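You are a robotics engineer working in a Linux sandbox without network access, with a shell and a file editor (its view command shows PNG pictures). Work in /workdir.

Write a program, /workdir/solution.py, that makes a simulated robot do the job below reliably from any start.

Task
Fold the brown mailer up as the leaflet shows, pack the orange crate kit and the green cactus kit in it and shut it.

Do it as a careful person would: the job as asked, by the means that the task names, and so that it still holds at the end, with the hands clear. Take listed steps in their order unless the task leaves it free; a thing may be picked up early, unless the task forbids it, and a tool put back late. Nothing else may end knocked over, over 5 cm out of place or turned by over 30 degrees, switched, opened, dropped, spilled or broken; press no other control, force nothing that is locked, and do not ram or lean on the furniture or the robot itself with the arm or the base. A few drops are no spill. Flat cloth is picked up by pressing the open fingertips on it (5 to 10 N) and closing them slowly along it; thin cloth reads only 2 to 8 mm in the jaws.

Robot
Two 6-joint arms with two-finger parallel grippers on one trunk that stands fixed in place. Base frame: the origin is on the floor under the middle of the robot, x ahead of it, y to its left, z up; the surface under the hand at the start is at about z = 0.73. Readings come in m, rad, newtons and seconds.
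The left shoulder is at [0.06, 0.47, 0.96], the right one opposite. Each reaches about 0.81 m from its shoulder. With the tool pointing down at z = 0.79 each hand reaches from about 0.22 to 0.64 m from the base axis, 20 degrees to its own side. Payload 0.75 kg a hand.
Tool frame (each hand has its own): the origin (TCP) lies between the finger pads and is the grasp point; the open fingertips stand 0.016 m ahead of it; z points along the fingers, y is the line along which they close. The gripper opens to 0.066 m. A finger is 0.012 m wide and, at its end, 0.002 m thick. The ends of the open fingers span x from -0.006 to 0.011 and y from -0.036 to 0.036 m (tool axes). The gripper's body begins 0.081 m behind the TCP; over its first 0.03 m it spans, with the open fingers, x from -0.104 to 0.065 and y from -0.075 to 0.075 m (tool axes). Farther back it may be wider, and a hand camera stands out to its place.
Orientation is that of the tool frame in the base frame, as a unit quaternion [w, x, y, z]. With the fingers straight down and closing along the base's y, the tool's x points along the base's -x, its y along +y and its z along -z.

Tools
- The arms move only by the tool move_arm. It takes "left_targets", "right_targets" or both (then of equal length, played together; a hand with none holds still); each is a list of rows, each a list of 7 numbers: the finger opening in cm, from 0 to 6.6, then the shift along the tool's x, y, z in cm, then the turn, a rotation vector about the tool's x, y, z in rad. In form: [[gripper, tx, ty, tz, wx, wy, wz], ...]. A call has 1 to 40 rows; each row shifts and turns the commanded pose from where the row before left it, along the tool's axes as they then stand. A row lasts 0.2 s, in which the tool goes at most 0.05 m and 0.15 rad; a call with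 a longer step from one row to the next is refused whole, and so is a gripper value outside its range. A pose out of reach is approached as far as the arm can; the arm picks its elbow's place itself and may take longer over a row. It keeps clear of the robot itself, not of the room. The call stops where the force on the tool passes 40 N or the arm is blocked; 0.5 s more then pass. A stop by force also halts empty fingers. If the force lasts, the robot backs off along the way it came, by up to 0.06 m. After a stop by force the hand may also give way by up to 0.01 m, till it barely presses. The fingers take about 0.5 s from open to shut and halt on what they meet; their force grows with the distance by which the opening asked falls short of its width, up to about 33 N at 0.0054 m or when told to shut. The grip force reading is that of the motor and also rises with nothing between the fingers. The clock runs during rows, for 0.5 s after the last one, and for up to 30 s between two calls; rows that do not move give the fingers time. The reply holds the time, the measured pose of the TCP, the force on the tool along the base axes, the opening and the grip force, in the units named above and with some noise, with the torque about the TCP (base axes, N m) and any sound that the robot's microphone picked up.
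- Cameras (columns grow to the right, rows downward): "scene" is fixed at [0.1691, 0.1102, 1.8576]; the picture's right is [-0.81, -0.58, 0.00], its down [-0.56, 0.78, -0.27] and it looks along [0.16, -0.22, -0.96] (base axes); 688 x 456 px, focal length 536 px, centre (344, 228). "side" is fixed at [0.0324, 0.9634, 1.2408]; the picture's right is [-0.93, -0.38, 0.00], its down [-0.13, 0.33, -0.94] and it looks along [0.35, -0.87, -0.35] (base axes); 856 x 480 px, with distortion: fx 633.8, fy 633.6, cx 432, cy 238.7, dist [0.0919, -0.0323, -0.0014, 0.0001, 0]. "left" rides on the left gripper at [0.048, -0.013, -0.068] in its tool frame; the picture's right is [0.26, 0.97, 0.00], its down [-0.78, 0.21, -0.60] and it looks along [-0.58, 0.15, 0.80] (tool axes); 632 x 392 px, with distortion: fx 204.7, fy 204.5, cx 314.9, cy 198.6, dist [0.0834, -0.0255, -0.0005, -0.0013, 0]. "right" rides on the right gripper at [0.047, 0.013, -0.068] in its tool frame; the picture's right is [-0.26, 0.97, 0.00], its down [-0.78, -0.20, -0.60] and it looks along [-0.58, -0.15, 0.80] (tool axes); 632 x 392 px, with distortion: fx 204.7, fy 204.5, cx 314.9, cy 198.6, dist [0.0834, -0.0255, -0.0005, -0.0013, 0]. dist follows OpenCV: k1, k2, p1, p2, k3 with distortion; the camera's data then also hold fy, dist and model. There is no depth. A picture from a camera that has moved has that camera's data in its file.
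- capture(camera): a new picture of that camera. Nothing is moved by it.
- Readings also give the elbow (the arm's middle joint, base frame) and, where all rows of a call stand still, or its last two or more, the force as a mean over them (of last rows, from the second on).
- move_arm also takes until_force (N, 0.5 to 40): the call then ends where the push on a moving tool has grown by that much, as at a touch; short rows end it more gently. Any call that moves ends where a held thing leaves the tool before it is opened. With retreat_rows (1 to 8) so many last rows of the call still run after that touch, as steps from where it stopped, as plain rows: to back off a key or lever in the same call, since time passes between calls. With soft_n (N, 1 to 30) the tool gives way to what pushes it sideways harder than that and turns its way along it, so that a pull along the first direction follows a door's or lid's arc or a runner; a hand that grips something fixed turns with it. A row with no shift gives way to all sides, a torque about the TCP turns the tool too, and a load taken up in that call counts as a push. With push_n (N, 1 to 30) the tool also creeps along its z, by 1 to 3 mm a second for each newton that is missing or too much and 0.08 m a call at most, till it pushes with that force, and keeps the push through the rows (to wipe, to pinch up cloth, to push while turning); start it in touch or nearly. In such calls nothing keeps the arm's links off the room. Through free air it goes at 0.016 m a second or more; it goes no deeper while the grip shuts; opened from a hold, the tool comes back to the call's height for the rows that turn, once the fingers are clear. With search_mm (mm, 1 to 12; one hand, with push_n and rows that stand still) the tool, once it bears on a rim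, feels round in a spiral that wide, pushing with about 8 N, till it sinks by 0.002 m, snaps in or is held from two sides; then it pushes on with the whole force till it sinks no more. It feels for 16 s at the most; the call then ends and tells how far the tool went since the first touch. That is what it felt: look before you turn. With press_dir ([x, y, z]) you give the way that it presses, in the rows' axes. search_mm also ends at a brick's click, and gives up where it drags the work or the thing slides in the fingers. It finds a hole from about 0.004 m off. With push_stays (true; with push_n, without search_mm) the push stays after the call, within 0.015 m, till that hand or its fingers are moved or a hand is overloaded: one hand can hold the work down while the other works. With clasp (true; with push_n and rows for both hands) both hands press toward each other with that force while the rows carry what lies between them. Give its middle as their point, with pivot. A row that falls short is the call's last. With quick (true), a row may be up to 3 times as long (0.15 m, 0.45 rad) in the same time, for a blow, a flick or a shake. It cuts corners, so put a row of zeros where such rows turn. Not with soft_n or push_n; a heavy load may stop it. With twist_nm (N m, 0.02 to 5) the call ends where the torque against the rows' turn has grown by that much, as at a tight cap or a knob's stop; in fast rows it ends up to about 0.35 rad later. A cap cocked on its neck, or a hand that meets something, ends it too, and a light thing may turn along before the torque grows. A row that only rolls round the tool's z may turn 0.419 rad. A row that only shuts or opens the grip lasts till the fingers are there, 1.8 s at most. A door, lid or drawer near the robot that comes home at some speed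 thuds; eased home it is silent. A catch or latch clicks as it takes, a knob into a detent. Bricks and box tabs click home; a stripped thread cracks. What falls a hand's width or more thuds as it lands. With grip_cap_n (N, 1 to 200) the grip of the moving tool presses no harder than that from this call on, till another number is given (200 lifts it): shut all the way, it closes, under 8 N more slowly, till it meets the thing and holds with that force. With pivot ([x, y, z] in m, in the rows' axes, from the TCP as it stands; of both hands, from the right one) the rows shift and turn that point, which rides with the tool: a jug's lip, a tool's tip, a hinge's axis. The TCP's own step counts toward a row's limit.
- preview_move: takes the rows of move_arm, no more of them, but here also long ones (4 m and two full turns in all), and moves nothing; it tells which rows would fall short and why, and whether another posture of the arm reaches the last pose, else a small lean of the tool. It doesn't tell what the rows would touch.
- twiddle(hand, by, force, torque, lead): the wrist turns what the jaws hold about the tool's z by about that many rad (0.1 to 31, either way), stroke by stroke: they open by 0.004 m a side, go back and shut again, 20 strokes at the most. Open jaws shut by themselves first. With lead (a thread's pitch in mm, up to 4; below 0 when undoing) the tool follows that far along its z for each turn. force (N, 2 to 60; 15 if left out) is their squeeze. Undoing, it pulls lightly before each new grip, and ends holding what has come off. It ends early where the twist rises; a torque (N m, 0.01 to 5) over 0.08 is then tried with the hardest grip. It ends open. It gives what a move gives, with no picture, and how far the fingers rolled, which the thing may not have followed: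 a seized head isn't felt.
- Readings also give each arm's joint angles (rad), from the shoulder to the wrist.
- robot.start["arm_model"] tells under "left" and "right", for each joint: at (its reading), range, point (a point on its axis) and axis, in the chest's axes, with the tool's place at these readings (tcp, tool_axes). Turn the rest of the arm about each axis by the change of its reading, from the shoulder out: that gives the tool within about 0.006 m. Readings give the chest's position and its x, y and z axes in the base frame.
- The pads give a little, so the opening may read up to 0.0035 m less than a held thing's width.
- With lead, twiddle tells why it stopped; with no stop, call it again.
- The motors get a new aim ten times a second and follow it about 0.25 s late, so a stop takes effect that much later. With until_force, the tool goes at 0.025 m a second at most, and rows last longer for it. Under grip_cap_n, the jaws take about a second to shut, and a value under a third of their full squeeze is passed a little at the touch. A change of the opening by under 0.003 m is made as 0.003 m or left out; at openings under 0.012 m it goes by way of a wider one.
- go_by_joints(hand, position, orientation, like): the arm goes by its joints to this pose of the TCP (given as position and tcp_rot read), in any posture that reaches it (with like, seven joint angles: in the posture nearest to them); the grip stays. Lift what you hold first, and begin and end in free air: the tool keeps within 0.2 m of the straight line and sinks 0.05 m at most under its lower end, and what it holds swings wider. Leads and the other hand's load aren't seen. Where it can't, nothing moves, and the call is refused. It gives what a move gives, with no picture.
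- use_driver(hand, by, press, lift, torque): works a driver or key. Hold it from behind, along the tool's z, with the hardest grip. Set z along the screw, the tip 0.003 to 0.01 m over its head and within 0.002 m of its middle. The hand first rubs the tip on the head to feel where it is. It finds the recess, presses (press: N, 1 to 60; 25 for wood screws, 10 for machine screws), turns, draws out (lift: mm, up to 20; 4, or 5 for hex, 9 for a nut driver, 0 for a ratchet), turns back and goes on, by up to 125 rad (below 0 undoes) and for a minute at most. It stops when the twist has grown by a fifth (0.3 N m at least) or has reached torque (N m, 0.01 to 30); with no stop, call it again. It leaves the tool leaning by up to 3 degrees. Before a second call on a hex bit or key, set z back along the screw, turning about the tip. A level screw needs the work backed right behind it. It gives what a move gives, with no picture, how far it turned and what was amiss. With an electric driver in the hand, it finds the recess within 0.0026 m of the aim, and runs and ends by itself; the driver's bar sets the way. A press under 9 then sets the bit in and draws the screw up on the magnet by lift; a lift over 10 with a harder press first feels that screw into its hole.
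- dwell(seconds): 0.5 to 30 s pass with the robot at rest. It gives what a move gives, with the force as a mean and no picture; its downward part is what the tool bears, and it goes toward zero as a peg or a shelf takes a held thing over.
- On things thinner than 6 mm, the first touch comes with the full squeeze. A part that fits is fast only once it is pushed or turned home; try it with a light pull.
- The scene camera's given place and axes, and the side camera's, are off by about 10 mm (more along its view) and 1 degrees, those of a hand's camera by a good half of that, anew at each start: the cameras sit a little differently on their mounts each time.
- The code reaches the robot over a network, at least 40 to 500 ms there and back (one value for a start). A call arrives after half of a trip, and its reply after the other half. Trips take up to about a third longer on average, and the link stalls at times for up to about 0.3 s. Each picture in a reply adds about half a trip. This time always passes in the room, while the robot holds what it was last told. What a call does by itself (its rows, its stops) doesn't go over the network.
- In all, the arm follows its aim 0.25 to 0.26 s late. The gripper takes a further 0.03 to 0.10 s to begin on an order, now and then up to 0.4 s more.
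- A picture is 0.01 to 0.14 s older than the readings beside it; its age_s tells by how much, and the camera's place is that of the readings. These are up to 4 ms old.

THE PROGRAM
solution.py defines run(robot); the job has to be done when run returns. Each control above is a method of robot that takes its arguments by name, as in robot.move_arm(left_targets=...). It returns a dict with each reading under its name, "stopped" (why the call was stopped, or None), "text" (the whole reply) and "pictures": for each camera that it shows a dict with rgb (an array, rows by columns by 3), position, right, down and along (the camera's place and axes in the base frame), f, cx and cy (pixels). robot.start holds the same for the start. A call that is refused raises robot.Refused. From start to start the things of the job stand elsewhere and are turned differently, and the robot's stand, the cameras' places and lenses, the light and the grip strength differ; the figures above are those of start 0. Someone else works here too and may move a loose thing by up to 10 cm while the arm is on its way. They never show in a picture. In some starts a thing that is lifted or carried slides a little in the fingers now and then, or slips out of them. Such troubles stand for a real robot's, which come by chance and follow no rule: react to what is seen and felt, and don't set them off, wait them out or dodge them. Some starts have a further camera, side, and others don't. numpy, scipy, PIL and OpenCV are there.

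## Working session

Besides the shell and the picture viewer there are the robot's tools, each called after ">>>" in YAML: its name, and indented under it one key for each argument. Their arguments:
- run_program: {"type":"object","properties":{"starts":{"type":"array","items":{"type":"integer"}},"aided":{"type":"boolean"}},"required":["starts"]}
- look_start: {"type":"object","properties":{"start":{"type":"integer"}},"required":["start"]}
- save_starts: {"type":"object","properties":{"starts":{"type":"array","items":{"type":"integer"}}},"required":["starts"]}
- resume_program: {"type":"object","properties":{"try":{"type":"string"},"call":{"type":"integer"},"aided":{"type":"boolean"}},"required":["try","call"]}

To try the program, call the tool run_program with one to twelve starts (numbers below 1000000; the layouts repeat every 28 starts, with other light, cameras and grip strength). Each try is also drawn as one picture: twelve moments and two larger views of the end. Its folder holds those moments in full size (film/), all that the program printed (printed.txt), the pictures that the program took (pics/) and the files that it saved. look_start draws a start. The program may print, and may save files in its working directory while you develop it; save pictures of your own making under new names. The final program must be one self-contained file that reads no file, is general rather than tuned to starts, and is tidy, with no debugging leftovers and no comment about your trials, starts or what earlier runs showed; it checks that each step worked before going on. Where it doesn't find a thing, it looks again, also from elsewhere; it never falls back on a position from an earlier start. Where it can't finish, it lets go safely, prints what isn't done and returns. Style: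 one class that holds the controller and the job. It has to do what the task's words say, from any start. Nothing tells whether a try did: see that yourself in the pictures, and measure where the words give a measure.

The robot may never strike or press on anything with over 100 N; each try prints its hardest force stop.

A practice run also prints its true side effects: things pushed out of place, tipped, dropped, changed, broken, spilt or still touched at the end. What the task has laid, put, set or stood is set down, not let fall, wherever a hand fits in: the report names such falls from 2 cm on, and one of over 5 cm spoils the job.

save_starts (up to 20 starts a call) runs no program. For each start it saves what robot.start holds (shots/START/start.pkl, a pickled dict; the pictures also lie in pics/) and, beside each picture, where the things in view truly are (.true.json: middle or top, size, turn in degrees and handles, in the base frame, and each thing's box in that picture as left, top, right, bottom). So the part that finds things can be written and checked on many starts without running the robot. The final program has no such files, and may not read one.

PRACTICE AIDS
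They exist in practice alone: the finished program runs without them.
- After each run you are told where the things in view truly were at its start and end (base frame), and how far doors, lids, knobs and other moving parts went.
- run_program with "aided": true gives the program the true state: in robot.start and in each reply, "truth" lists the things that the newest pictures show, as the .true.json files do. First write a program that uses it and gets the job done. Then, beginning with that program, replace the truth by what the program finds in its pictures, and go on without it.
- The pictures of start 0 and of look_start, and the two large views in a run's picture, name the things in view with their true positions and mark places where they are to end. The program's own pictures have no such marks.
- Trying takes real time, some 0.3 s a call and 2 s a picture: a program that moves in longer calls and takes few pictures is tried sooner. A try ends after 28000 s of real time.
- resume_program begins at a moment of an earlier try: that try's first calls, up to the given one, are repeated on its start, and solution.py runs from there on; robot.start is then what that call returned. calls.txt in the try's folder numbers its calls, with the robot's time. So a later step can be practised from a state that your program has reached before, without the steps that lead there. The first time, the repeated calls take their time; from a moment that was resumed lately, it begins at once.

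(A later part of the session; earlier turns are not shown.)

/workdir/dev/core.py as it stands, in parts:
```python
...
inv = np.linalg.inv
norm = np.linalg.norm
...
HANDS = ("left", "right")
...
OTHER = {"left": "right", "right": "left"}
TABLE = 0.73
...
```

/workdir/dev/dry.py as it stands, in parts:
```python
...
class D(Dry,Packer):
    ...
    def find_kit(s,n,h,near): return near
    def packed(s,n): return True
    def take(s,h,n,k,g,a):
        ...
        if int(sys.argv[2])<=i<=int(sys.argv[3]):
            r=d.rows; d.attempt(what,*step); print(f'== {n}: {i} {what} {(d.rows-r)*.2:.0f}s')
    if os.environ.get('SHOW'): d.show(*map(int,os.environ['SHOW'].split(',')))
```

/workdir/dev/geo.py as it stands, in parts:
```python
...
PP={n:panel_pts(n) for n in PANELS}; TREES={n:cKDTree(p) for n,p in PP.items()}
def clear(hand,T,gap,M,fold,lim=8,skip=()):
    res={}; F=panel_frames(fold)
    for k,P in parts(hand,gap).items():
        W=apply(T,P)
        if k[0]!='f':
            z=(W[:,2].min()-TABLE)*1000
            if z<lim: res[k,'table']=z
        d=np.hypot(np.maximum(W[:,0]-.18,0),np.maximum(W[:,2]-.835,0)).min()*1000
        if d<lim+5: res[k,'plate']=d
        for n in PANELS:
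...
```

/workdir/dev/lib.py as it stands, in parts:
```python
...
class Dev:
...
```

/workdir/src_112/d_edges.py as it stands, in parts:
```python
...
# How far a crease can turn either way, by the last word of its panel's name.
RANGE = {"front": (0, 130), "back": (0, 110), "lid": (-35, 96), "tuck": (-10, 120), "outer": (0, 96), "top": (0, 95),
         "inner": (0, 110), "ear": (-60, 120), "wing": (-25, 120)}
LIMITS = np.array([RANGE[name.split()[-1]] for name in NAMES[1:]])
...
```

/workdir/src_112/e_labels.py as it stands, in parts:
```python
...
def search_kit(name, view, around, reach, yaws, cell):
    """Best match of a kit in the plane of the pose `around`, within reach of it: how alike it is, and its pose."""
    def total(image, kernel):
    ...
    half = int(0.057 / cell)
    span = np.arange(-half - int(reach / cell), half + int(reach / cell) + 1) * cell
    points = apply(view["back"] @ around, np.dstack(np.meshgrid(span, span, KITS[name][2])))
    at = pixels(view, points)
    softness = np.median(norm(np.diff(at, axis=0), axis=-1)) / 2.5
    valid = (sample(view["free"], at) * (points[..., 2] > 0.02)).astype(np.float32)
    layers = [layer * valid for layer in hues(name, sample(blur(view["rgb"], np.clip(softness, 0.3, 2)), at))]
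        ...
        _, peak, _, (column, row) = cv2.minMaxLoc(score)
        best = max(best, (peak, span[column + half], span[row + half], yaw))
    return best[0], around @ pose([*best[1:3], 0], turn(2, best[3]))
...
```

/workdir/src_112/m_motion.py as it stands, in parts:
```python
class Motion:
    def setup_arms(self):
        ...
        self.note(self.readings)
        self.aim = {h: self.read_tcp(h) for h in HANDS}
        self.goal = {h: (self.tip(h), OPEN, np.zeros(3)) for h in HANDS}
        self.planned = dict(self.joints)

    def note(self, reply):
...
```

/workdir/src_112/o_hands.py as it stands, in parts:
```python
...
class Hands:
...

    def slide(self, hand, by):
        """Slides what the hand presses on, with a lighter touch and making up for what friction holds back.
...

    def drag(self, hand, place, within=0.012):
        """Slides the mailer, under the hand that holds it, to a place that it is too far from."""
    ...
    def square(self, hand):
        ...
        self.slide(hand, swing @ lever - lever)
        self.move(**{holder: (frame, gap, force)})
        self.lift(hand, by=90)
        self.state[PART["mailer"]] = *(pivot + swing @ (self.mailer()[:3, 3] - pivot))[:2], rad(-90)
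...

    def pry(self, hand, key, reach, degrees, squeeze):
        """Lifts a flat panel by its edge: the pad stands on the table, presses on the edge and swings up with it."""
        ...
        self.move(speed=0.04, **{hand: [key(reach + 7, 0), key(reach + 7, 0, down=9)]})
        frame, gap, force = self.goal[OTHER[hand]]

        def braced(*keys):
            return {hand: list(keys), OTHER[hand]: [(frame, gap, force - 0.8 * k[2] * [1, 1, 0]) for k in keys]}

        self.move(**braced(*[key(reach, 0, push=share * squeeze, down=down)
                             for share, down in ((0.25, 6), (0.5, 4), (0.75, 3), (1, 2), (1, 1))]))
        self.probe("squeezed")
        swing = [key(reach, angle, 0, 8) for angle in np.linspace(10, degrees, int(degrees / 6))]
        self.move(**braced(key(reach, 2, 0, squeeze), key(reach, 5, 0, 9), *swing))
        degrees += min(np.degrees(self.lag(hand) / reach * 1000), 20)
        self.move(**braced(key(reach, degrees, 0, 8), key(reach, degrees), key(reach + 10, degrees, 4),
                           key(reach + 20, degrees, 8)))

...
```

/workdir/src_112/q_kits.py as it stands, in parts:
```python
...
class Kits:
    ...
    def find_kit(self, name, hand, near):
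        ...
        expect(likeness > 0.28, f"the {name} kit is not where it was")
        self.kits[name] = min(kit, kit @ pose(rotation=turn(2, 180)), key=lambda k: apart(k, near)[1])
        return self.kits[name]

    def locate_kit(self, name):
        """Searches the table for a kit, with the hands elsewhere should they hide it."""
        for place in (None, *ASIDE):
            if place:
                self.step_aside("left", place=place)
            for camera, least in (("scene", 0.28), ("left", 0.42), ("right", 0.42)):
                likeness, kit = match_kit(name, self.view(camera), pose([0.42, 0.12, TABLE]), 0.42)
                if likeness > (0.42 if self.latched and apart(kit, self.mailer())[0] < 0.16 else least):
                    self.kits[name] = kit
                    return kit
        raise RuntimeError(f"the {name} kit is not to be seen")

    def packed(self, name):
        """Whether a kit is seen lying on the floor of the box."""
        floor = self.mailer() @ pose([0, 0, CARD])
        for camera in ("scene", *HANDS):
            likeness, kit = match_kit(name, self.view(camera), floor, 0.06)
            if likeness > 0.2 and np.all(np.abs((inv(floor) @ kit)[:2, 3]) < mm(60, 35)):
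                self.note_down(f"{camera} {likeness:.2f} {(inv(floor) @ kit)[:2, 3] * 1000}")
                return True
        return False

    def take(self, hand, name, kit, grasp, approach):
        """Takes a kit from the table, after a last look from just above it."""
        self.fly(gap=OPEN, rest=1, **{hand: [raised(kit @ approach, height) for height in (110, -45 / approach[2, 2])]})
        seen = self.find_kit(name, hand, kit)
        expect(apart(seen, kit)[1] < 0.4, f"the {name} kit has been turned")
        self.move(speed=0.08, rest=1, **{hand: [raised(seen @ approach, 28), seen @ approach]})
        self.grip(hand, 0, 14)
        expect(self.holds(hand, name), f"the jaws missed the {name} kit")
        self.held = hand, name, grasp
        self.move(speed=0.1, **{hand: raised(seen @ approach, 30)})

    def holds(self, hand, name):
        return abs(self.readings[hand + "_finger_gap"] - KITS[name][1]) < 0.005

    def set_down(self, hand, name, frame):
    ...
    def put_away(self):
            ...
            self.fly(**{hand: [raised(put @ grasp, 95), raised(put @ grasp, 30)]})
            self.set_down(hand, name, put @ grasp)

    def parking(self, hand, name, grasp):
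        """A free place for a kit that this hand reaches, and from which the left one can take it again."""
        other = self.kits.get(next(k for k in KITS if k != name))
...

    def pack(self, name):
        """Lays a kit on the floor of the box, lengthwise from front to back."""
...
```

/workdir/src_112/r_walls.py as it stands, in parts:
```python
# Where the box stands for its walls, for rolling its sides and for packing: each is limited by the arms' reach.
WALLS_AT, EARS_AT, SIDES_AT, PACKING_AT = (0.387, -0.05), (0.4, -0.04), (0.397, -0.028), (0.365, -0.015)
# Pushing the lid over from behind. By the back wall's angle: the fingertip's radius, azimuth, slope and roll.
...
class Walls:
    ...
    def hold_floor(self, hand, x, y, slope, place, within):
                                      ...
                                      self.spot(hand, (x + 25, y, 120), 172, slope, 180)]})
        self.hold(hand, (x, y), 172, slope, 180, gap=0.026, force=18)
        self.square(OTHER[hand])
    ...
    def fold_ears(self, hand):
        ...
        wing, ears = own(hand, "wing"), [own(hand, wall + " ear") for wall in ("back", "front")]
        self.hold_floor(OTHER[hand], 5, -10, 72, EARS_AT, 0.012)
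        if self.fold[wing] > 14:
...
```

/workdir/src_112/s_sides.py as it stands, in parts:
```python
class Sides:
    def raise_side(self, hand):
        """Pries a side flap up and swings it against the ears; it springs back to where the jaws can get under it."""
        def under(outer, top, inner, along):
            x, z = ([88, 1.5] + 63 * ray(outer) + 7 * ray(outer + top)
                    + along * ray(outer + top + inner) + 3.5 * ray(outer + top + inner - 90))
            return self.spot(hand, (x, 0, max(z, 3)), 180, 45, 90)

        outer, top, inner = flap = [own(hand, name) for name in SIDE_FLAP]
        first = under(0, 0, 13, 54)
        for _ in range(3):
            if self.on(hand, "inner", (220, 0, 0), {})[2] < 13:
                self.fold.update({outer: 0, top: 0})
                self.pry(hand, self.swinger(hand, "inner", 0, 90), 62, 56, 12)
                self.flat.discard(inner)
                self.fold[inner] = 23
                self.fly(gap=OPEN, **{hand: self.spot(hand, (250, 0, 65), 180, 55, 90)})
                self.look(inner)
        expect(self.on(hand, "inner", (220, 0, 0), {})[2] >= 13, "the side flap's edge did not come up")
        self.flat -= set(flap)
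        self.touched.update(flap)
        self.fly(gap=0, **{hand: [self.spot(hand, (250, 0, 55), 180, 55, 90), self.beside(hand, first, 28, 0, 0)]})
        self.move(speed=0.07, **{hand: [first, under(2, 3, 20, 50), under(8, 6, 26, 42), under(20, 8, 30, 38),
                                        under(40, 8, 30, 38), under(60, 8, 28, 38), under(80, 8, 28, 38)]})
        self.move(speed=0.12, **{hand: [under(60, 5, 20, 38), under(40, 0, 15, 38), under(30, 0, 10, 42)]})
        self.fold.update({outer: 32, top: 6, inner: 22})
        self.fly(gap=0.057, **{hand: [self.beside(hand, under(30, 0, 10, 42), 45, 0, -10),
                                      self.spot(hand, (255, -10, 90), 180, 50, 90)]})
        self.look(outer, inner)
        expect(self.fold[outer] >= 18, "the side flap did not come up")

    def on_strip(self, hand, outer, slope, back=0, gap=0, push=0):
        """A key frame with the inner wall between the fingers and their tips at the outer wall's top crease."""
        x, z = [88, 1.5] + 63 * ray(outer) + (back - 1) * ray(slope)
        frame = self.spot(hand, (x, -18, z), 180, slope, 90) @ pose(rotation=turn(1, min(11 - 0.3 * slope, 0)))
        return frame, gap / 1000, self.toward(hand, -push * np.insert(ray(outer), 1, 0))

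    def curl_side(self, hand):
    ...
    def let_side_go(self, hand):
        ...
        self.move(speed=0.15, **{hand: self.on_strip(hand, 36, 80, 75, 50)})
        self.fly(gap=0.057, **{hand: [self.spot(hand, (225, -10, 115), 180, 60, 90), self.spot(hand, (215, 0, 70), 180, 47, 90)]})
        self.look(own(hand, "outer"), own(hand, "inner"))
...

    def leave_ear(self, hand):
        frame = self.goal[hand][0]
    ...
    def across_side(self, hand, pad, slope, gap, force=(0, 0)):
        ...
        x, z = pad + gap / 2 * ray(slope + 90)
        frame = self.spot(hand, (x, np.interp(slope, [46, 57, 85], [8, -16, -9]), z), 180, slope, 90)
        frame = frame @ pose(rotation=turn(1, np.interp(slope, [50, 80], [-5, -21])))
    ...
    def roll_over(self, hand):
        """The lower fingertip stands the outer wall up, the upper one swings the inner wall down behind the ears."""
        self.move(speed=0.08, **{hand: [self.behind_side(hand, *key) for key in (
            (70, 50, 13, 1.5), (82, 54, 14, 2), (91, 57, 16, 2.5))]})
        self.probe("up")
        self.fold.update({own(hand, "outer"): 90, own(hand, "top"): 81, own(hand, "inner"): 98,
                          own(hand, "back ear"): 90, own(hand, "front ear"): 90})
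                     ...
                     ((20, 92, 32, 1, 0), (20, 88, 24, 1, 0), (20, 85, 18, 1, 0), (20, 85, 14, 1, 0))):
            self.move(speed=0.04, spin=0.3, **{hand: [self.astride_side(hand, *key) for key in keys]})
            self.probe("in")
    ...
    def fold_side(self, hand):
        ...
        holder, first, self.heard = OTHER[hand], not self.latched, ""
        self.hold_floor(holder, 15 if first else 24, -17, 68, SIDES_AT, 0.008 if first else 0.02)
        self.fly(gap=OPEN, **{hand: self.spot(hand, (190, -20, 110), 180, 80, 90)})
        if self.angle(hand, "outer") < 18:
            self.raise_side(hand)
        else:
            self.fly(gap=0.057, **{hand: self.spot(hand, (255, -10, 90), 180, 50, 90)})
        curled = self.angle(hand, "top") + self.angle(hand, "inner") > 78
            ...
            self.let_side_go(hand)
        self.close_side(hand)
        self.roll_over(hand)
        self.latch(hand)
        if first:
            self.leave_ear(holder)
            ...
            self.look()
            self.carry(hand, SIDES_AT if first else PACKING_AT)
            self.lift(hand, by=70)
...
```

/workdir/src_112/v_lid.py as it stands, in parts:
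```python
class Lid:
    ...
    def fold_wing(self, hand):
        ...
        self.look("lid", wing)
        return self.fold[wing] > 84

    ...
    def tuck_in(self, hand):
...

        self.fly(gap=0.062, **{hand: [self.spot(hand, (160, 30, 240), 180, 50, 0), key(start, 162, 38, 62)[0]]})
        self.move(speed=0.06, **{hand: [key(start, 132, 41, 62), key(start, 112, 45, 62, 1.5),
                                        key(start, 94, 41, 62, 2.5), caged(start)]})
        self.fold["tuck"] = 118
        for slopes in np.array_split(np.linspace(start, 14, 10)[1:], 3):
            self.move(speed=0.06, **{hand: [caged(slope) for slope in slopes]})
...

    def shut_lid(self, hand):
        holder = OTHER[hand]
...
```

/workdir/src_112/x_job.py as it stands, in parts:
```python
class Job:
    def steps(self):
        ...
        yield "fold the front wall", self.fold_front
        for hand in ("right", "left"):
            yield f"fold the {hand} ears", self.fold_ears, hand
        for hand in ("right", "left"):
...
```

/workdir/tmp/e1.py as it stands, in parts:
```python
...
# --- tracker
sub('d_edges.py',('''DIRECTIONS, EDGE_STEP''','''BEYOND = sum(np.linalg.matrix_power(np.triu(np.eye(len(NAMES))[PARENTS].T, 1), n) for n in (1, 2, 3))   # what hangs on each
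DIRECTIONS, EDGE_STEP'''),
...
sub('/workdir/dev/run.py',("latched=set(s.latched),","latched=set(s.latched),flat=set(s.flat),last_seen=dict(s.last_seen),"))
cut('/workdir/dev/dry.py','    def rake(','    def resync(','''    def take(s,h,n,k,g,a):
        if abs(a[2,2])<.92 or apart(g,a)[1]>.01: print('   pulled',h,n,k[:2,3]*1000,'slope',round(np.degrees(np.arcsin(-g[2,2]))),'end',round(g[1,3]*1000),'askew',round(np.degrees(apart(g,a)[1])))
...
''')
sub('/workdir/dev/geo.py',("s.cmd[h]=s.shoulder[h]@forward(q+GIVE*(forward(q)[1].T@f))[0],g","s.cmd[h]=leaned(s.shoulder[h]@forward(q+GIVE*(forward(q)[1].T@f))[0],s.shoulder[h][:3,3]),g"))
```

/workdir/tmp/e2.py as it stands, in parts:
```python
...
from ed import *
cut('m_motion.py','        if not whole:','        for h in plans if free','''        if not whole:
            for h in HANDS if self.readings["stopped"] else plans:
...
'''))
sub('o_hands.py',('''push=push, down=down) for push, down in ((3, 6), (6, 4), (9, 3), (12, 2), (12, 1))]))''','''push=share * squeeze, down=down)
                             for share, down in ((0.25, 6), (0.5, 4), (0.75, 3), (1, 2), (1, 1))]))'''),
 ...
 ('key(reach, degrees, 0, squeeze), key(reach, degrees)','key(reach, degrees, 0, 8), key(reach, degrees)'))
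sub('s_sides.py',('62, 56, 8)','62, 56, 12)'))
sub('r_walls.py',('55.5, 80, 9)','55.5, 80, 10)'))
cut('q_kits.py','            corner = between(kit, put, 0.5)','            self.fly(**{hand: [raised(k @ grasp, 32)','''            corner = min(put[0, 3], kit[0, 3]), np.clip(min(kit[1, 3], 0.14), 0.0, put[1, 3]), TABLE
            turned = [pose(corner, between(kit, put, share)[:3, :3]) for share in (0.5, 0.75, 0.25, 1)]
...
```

```bash
cd /workdir; python3 - <<'E'
import sys; sys.path.insert(0,'dev')
from ed import *
# ---- kits
sub('e_labels.py',
('''    """Best match of a kit in the plane of the pose `around`, within reach of it: how alike it is, and its pose."""''',
 '''    """Best match of a kit in the plane of the pose `around`, within reach of it: how alike it is, and its pose."""'''),
('''    span = np.arange(-half - int(reach / cell), half + int(reach / cell) + 1) * cell
    points = apply(view["back"] @ around, np.dstack(np.meshgrid(span, span, KITS[name][2])))''',
'''    xs, ys = (np.arange(-half - int(far / cell), half + int(far / cell) + 1) * cell for far in np.broadcast_to(reach, 2))
    points = apply(view["back"] @ around, np.dstack(np.meshgrid(xs, ys, KITS[name][2])))'''),
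('''    valid = (sample(view["free"], at) * (points[..., 2] > 0.02)).astype(np.float32)''',
'''    legible = (points[..., 2] > 0.02) & (norm(points, axis=-1) < (0.45 if view["camera"] in HANDS else np.inf))
    valid = (sample(view["free"], at) * legible).astype(np.float32)'''),
('span[column + half], span[row + half]','xs[column + half], ys[row + half]'))
cut('q_kits.py','    def locate_kit','    def take','''    def locate_kit(self, name):
        """Where a kit lies. If that is not known, searches the table, with the left hand elsewhere should it hide it."""
        if name in self.kits:
            return self.kits[name]
        best, found = 0.2, None
        for place, camera in product((None, *ASIDE), ("scene", *HANDS)):
            if place and camera == "scene":
                self.step_aside("left", place=place)
            likeness, kit = match_kit(name, self.view(camera), pose([0.48, 0.14, TABLE]), (0.245, 0.42))
            self.note_down(f"{camera[0]}{likeness:.2f}")
            if likeness > max(best, 0.42 if self.latched and apart(kit, self.mailer())[0] < 0.16 else 0):
                best, found = likeness, kit
            if best > 0.38:
                break
        expect(found is not None, f"the {name} kit is not to be seen")
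        self.kits[name] = found
        return found

    def in_box(self, name):
        """Where a kit is seen lying on the floor of the box; or None."""
        floor = self.mailer() @ pose([0, 0, CARD])
        for camera in ("scene", *HANDS):
            likeness, kit = match_kit(name, self.view(camera), floor, 0.06)
            if likeness > 0.2 and np.all(np.abs((inv(floor) @ kit)[:2, 3]) < mm(60, 35)):
                self.note_down(f"{camera} {likeness:.2f} {(inv(floor) @ kit)[:2, 3] * 1000}")
                return kit
        return None

''')
sub('q_kits.py',
('''        self.kits[name] = min(kit, kit @ pose(rotation=turn(2, 180)), key=lambda k: apart(k, near)[1])
        return self.kits[name]''','''        return min(kit, kit @ pose(rotation=turn(2, 180)), key=lambda k: apart(k, near)[1])'''),
('''        seen = self.find_kit(name, hand, kit)
''','''        del self.kits[name]
        seen = self.find_kit(name, hand, kit)
'''),
('''        self.move(speed=0.08, rest=1, **{hand: [raised(seen @ approach, 28), seen @ approach]})
        self.grip(hand, 0, 14)
        expect(self.holds(hand, name), f"the jaws missed the {name} kit")
        self.held = hand, name, grasp
        self.move(speed=0.1, **{hand: raised(seen @ approach, 30)})
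''','''        self.move(speed=0.08, rest=1, **{hand: [raised(seen @ approach, 28), seen @ approach]})
        self.seize(hand, name, grasp)
        self.move(speed=0.1, **{hand: raised(seen @ approach, 30)})

    def seize(self, hand, name, grasp):
        self.grip(hand, 0, 14)
        expect(self.holds(hand, name), f"the jaws missed the {name} kit")
        self.held = hand, name, grasp
'''),
('''            self.set_down(hand, name, put @ grasp)

    def parking''','''            self.set_down(hand, name, put @ grasp)
            self.kits[name] = put

    def parking'''))
cut('q_kits.py','    def pack(',None,'''    def berth(self, name):
        """Where a kit belongs: lengthwise from front to back, with room for the tuck in front of it."""
        return self.mailer() @ pose(mm(KITS[name][3], 7, 3))

    def aligned(self, kit):
        """A kit's frame, turned about like the box, and the left hand's grasp on it."""
        return min(self.grasps("left", kit), key=lambda one: apart(one[0], self.mailer())[1])[:2]

    def fetch(self, name):
        """Brings a kit from the table to above its berth. Returns the grasp."""
        self.bring_box()
        expect(self.park(name), f"the {name} kit cannot be reached")
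        kit, grasp = self.aligned(self.kits[name])
        self.take("left", name, kit, grasp, grasp)
        self.tried.add(name)
        self.fly(rest=1, left=[self.beside("left", self.berth(name) @ grasp, 190, *by) for by in ((-15, 30), (-40, 88))])
        expect(self.holds("left", name), f"the {name} kit slipped out")
        likeness, kit = match_kit(name, self.look()[1], self.tip("left") @ inv(grasp), 0.016)
        self.note_down(f"held {likeness:.2f} {(grasp @ inv(self.tip('left')) @ kit)[:2, 3] * 1000}")
        if likeness > 0.42:
            grasp = pose([0, -(grasp @ inv(self.tip("left")) @ kit)[1, 3], 0]) @ grasp
        self.fly(left=self.beside("left", self.berth(name) @ grasp, 0, -22, 85))
        self.move(speed=0.08, left=self.berth(name) @ grasp @ pose(mm(0, 0, -55)))
        return grasp

    def reseat(self, name, kit):
        """Takes a kit up that lies in the box, and brings it to just above its berth. Returns the grasp."""
        kit, grasp = self.aligned(kit)
        self.fly(gap=KITS[name][1] + 0.011, left=[self.beside("left", kit @ grasp, *by) for by in ((170, -40, 110), (0, -10, 85))])
        self.move(speed=0.08, rest=1, left=[kit @ grasp @ pose(mm(0, 0, -55)), kit @ grasp])
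        self.seize("left", name, grasp)
        self.move(speed=0.05, left=[raised(place @ grasp, 9) for place in (kit, self.berth(name))])
        return grasp

    def seated(self, name, kit):
        return kit is not None and (inv(self.mailer()) @ kit)[1, 3] - KITS[name][0] / 2 > -0.049

    def pack(self, name):
        """Lays a kit on the floor of the box."""
        kit = self.in_box(name) if name in self.tried else None
        if self.seated(name, kit):
            return True
        grasp = self.fetch(name) if kit is None else self.reseat(name, kit)
        put = self.berth(name) @ grasp
        self.set_down("left", name, put)
        self.move(speed=0.1, left=[put @ pose(mm(0, 0, -50)), self.beside("left", put, 0, -35, 85)])
        self.fly(left=self.beside("left", put, 170, -50, 110))
        self.stand_by("left")
        self.look()
        return self.seated(name, self.in_box(name))
''')
# ---- motion
sub('m_motion.py',('''                self.aim = {h: self.read_tcp(h) for h in HANDS}
                stations, hands''','''                self.aim = {h: self.read_tcp(h) for h in HANDS}
                for h in hands if "force" in stop[2] else ():
                    self.resync(h)
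                stations, hands'''))
cut('o_hands.py','    def slide(','    def drag(','''    def press(self, hand, force):
        """Presses down anew where the fingertips have got to, so that no sideways strain stays in the arm."""
        frame = self.goal[hand][0]
        frame = shifted(frame, (self.tip(hand) - frame)[:3, 3] * [1, 1, 0])
        self.move(speed=0.06, **{hand: [frame, raised(frame, 3), frame, (frame, None, force)]})

    def slide(self, hand, by):
        """Slides what the hand presses on, with a lighter touch and making up for what friction holds back.

        Returns how far the fingertips went.
        """
        frame, gap, force = self.goal[hand]
        start, end, pull = self.tip(hand), shifted(frame, by), 12 * (0.3 * unit(by) - [0, 0, 1])
        self.move(speed=0.1, **{hand: [(frame, gap, pull), (end, gap, pull)]})
        for _ in range(2):
            short, jacobian = (by - (self.tip(hand) - start)[:3, 3]) * [1, 1, 0], forward(self.joints[hand])[1]
            if norm(short) > 0.003:
                more = np.linalg.solve(jacobian * GIVE @ jacobian.T, short) * [1, 1, 0]
                pull = pull + more * min(1, 3 / norm(more))
                self.move(rest=1, **{hand: (end, gap, pull)})
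        went = (self.tip(hand) - start)[:2, 3]
        self.press(hand, force)
        return went

''')
sub('o_hands.py',
('''        self.move(**{holder: (frame, gap, force)})
        self.lift(hand, by=90)''','''        self.press(holder, force)
        self.lift(hand, by=90)'''),
('''    def pry(self, hand, key, reach, degrees, squeeze):''','''    def braced(self, hand, *keys, share=0.65):
        """Paths for both hands: while one pushes along these key frames, the one that holds the mailer pushes back."""
        frame, gap, force = self.goal[OTHER[hand]]
        return {hand: list(keys), OTHER[hand]: [(frame, gap, np.r_[-share * key[2][:2], force[2]]) for key in keys]}

    def pry(self, hand, key, reach, degrees, squeeze):'''),
('''        frame, gap, force = self.goal[OTHER[hand]]

        def braced(*keys):
            return {hand: list(keys), OTHER[hand]: [(frame, gap, force - 0.8 * k[2] * [1, 1, 0]) for k in keys]}

        self.move(**braced(*[key(reach, 0, push=share * squeeze, down=down)
                             for share''','''        self.move(**self.braced(hand, *[key(reach, 0, push=share * squeeze, down=down)
                                        for share'''),
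('''**braced(key(reach, 2, 0, squeeze)''','''**self.braced(hand, key(reach, 2, 0, squeeze)'''),
('''        self.move(**braced(key(reach, degrees, 0, 8), key(reach, degrees), key(reach + 10, degrees, 4),
                           key(reach + 20, degrees, 8)))''','''        self.move(**self.braced(hand, key(reach, degrees, 0, 8), key(reach, degrees), key(reach + 10, degrees, 4),
                                key(reach + 20, degrees, 8)))'''))
sub('d_edges.py',('"inner": (0, 110)','"inner": (-25, 110)'),('"tuck": (-10, 120)','"tuck": (-30, 125)'))
# ---- walls
sub('r_walls.py',
('''# Where the box stands for its walls, for rolling its sides and for packing: each is limited by the arms' reach.
WALLS_AT, EARS_AT, SIDES_AT, PACKING_AT = (0.387, -0.05), (0.4, -0.04), (0.397, -0.028), (0.365, -0.015)''',
'''# Where the box stands for each job on it. The limits are the arms' reach, the table's right end and the mat on its left.
WALLS_AT, PACKING_AT = (0.387, -0.072), (0.365, -0.015)
EARS_AT, SIDE_AT = {"left": (0.4, -0.105), "right": (0.395, -0.072)}, {"left": (0.39, -0.08), "right": (0.397, -0.028)}'''),
('gap=0.026, force=18)','gap=0.026, force=20)'),
('self.hold_floor(OTHER[hand], 5, -10, 72, EARS_AT, 0.012)','self.hold_floor(OTHER[hand], 20, -10, 70, EARS_AT[hand], 0.012)'))
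sub('x_job.py',('''        for hand in ("right", "left"):
            yield f"fold the {hand} side wall"''','''        for hand in ("left", "right"):
            yield f"fold the {hand} side wall"'''))
cut('s_sides.py','    def raise_side','    def on_strip','''    def raise_side(self, hand):
        """Pries a side flap up and swings it against the ears; it springs back to where the jaws can get under it."""
        def under(outer, top, inner, along):
            x, z = ([88, 1.5] + 63 * ray(outer) + 7 * ray(outer + top)
                    + along * ray(outer + top + inner) + 3.5 * ray(outer + top + inner - 90))
            return self.spot(hand, (x, -16, max(z, 3)), 180, 45, 90)

        def edge():
            return self.on(hand, "inner", (220, 0, 0), {})[2]

        outer, top, inner = flap = [own(hand, name) for name in SIDE_FLAP]
        for _ in range(3):
            if edge() < 9:
                self.fold.update({outer: 0, top: 0})
                self.pry(hand, self.swinger(hand, "inner", -14, 90), 62, 56, 11)
                self.flat -= set(flap)
                self.fold[inner] = 23
                self.fly(gap=OPEN, **{hand: self.spot(hand, (250, -16, 65), 180, 55, 90)})
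                self.look(outer, inner)
        expect(edge() >= 9, "the side flap's edge did not come up")
        self.touched.update(flap)
        first = under(0, 0, np.clip(edge() - 7, 6, 13), 54)
        self.fly(gap=0, **{hand: [self.spot(hand, (250, -16, 55), 180, 55, 90), self.beside(hand, first, 28, 0, 0)]})
        self.move(speed=0.07, **{hand: [first, under(2, 3, 20, 50), under(8, 6, 26, 42), under(20, 8, 30, 38),
                                        under(40, 8, 30, 38), under(60, 8, 30, 38), under(84, 8, 34, 38)]})
        self.move(speed=0.12, **{hand: [under(60, 5, 20, 38), under(40, 0, 15, 38), under(30, 0, 10, 42)]})
        self.fold.update({outer: 32, top: 6, inner: 22})
        self.fly(gap=0.057, **{hand: [self.beside(hand, under(30, 0, 10, 42), 45, 0, -10),
                                      self.spot(hand, (255, -16, 90), 180, 50, 90)]})
        self.look(outer, inner)
        expect(self.side_raised(hand), "the side flap did not come up")

    def side_raised(self, hand):
        return self.angle(hand, "outer") >= 18 and self.angle(hand, "top") + self.angle(hand, "inner") >= 4

''')
sub('s_sides.py',
('''[self.spot(hand, (225, -10, 115), 180, 60, 90), self.spot(hand, (215, 0, 70), 180, 47, 90)]''','''[self.spot(hand, (225, -16, 115), 180, 60, 90), self.spot(hand, (215, -16, 70), 180, 47, 90)]'''),
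('np.interp(slope, [46, 57, 85], [8, -16, -9])','np.interp(slope, [57, 85], [-16, -9])'),
('''    def leave_ear(self, hand):''','''    def ease_ear(self, hand):
        """Lets the back wall give a little: with its ear on the floor it leans into the inner wall's way."""
        stop = pose(self.tip(hand)[:3, 3], self.goal[hand][0][:3, :3])
        for rise in range(14):
            self.move(**{hand: (raised(stop, rise), 0, self.toward(hand, [1, 0, -5]) * [-1, -1, 1])})
            self.probe("eased")
            if (self.tip(hand) - stop)[2, 3] > 0.0026:
                break
        self.fold["back"] = 88

    def leave_ear(self, hand):'''),
('''        self.move(speed=0.08, **{hand: [self.behind_side(hand, *key) for key in (
            (70, 50, 13, 1.5), (82, 54, 14, 2), (91, 57, 16, 2.5))]})
        self.probe("up")
''','''        share = 0 if self.latched else 0.7
        keys = [self.behind_side(hand, *key) for key in ((70, 50, 13, 1.5), (82, 54, 14, 2), (91, 57, 16, 2.5))]
        self.move(speed=0.08, **self.braced(hand, *keys, share=share))
        self.probe("up")
        if not self.latched:
            self.fold[own(hand, "outer")] = 88
            self.look()
            self.move(speed=0.05, **self.braced(hand, self.behind_side(hand, 91, 57, 16, 2.8), share=share))
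            self.probe("up")
'''),
('''            self.move(speed=0.04, spin=0.3, **{hand: [self.astride_side(hand, *key) for key in keys]})''',
'''            self.move(speed=0.04, spin=0.3, **self.braced(hand, *[self.astride_side(hand, *key) for key in keys], share=share))'''),
('15 if first else 24, -17, 68, SIDES_AT, 0.008','15 if first else 24, -17, 68, SIDE_AT[hand], 0.008'),
('''        if self.angle(hand, "outer") < 18:
            self.raise_side(hand)
        else:
            self.fly(gap=0.057, **{hand: self.spot(hand, (255, -10, 90), 180, 50, 90)})''','''        if self.side_raised(hand):
            self.fly(gap=0.057, **{hand: self.spot(hand, (255, -16, 90), 180, 50, 90)})
        else:
            self.raise_side(hand)'''),
('''        self.close_side(hand)
''','''        self.close_side(hand)
        if first:
            self.ease_ear(holder)
'''),
('self.carry(hand, SIDES_AT if first else PACKING_AT)','self.carry(hand, SIDE_AT[holder] if first else PACKING_AT)'))
# ---- lid
sub('v_lid.py',('return self.fold[wing] > 84','return self.fold[wing] > 76'),
('key(start, 162, 38, 62)[0]','key(start, 162, 33, 62)[0]'),
('''[key(start, 132, 41, 62), key(start, 112, 45, 62, 1.5),
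                                        key(start, 94, 41, 62, 2.5), caged(start)]})
        self.fold["tuck"] = 118
''','''[key(start, 134, 35, 62), key(start, 112, 42, 62, 1.5),
                                        key(start, 94, 40, 62, 2.5), caged(start)]})
        self.fold["tuck"] = 118
        self.look("tuck")
        expect(self.fold["tuck"] > 75, "the fingertip slipped off the tuck")
'''))
cut('v_lid.py','    def shut_lid',None,'''    def covered(self, view):
        """Whether the front of the box looks even from above: neither its dark inside nor a white kit shows."""
        strip = np.dstack(np.meshgrid(np.linspace(-0.06, 0.06, 40), np.linspace(-0.046, -0.026, 8), 0.066))
        light = sample(view["rgb"], pixels(view, apply(view["back"] @ self.mailer(), strip))).mean(-1)
        dark, bright = np.percentile(light, (10, 90))
        self.note_down(f"covered {bright / dark:.2f}")
        return bright < 1.6 * dark

    def shut_lid(self, hand):
        holder = OTHER[hand]
        if self.fold["lid"] < 70:
            self.hold_rim(holder)
            self.tuck_in(hand)
            self.leave_rim(holder)
        else:
            self.fly(gap=OPEN, **{hand: [self.spot(hand, (160, -20, 180), 180, 80, 0), self.on_lid(hand, 30, 3, 66, 0)[0]]})
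        self.move(speed=0.05, rest=2, **{hand: [self.on_lid(hand, 0, 3, 66, 4), self.on_lid(hand, 0, 3, 66, 10)]})
        home = (self.tip(hand) - self.goal[hand][0])[2, 3] < 0.0045
        self.lift(hand, by=80)
        self.stand_by(hand, holder)
        self.fold.update(lid=90, tuck=90)
        if self.covered(self.look("lid", "tuck")[0]):
            return home or self.fold["lid"] > 86
        self.fold.update(lid=48, tuck=60)
        self.last_seen = dict(self.fold)
        self.look("lid", "tuck")
        return False
''')
# ---- dry run: things on the mat and the parked kits
sub('/workdir/dev/geo.py',('''        d=np.hypot(np.maximum(W[:,0]-.18,0),np.maximum(W[:,2]-.835,0)).min()*1000
        if d<lim+5''','''        for nm,lo,hi in OBST:
            d=np.linalg.norm(np.maximum(np.maximum(np.array(lo)-W,W-np.array(hi)),0),axis=1).min()*1000
            if d<10 and (nm=='CACTI' or KITS_PARKED): res[k,nm]=d
        d=np.hypot(np.maximum(W[:,0]-.18,0),np.maximum(W[:,2]-.835,0)).min()*1000
        if d<lim+5'''),
('def clear(','''OBST=[('CACTI',(.419,.154,.73),(.62,.7,.778)),('KIT',(.3,.262,.73),(.39,.5,.748))]; KITS_PARKED=[]
def clear('''),
('''    res={}; F=panel_frames(fold)
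''','''    res={}; F=panel_frames(fold)
    W=np.vstack([apply(M@F[n],corners(n,0)) for n in PANELS]); W=W[W[:,2]<.778]; d=np.minimum(W[:,0]-.419,W[:,1]-.154).max()*1000
    if d>-3: res['card','CACTI']=-d
'''))
sub('/workdir/dev/dry.py',("    def packed(s,n): return True","    def in_box(s,n): return s.berth(n)\n    def covered(s,v): return True\n    def ease_ear(s,h): s.fold['back']=88"),
("            r=d.rows;","            KITS_PARKED[:]=[1]*(3<=i<13); r=d.rows;"))
E
grep -n "def sample" -A8 src/c_vision.py; W=200 dev/DR 21 3 18 'CACTI|KIT' | head -70
```

```text
27:def sample(image, at):
28-    return cv2.remap(image, at.astype(np.float32), None, cv2.INTER_LINEAR, borderValue=0)
29-
30-
31-def features(rgb):
32-    """Pinkness, log brightness, and whether a pixel has the colour of card or wood."""
33-    red, green, blue = cv2.split(np.log(blur(rgb.astype(np.float32), 0.7) + 4))
34-    pink = red - green - 0.42 * (green - blue)
35-    warm = blur(red - blue, 1.5)
== 21: 3 lay the blank square 7s
== 21: 4 calibrate the arms 16s
== 21: 5 lift the lid 44s
== 21: 6 lift the front wall 27s
== 21: 7 fold the back wall 23s
== 21: 8 fold the front wall 22s
== 21: 9 fold the right ears 53s
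102 fold_ears:1693>fold_ear:1710 l 2 l.cam/CACTI=0
103 fold_ears:1693>fold_ear:1712 l 2 l.cam/CACTI=2
113 fold_ears:1693>fold_ear:1714 l 4 l.rail/CACTI=7
== 21: 10 fold the left ears 42s
133 fold_side:1957>raise_side:1744 l 3 l.f+/CACTI=8 l.f-/CACTI=8 l.rail/CACTI=2 l.rail/KIT=8
134 fold_side:1957>raise_side:1745 l 17 l.f+/CACTI=9 l.f-/CACTI=9 l.rail/CACTI=3 l.rail/KIT=8
158 fold_side:1968>roll_over:1885 lr 5 HANDS 4 cmd 10
161 latch:1936>rock:1903 l 5 HANDS 3 cmd 11
166 latch:1936>rock:1903 l 5 HANDS 5 cmd 11
171 latch:1936>rock:1903 l 5 HANDS 4 cmd 12
176 latch:1936>rock:1903 l 5 HANDS 4 cmd 12
181 latch:1936>rock:1903 l 5 HANDS 5 cmd 12
186 latch:1936>rock:1903 l 5 HANDS 4 cmd 12
191 latch:1936>rock:1903 l 5 HANDS 5 cmd 12
196 latch:1936>rock:1903 l 5 HANDS 4 cmd 12
== 21: 11 fold the left side wall 136s
== 21: 12 fold the right side wall 107s
292 take:21>take:1410 l 17 l.f+/CACTI=4 l.f-/CACTI=4
293 take:21>take:1414 l 4 l.f+/CACTI=0 l.f-/CACTI=0
294 take:21>take:1416 l 2 l.f+/CACTI=0 l.f-/CACTI=0
295 fetch:1501>park:1467 l 13 l.f+/CACTI=0 l.f-/CACTI=0
== 21: 13 pack the orange kit 38s
== 21: 14 pack the green kit 22s
== 21: 15 fold the left wing 31s
== 21: 16 bend the tuck flap 27s
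== 21: 17 fold the right wing 25s
== 21: 18 shut the lid 21s
```

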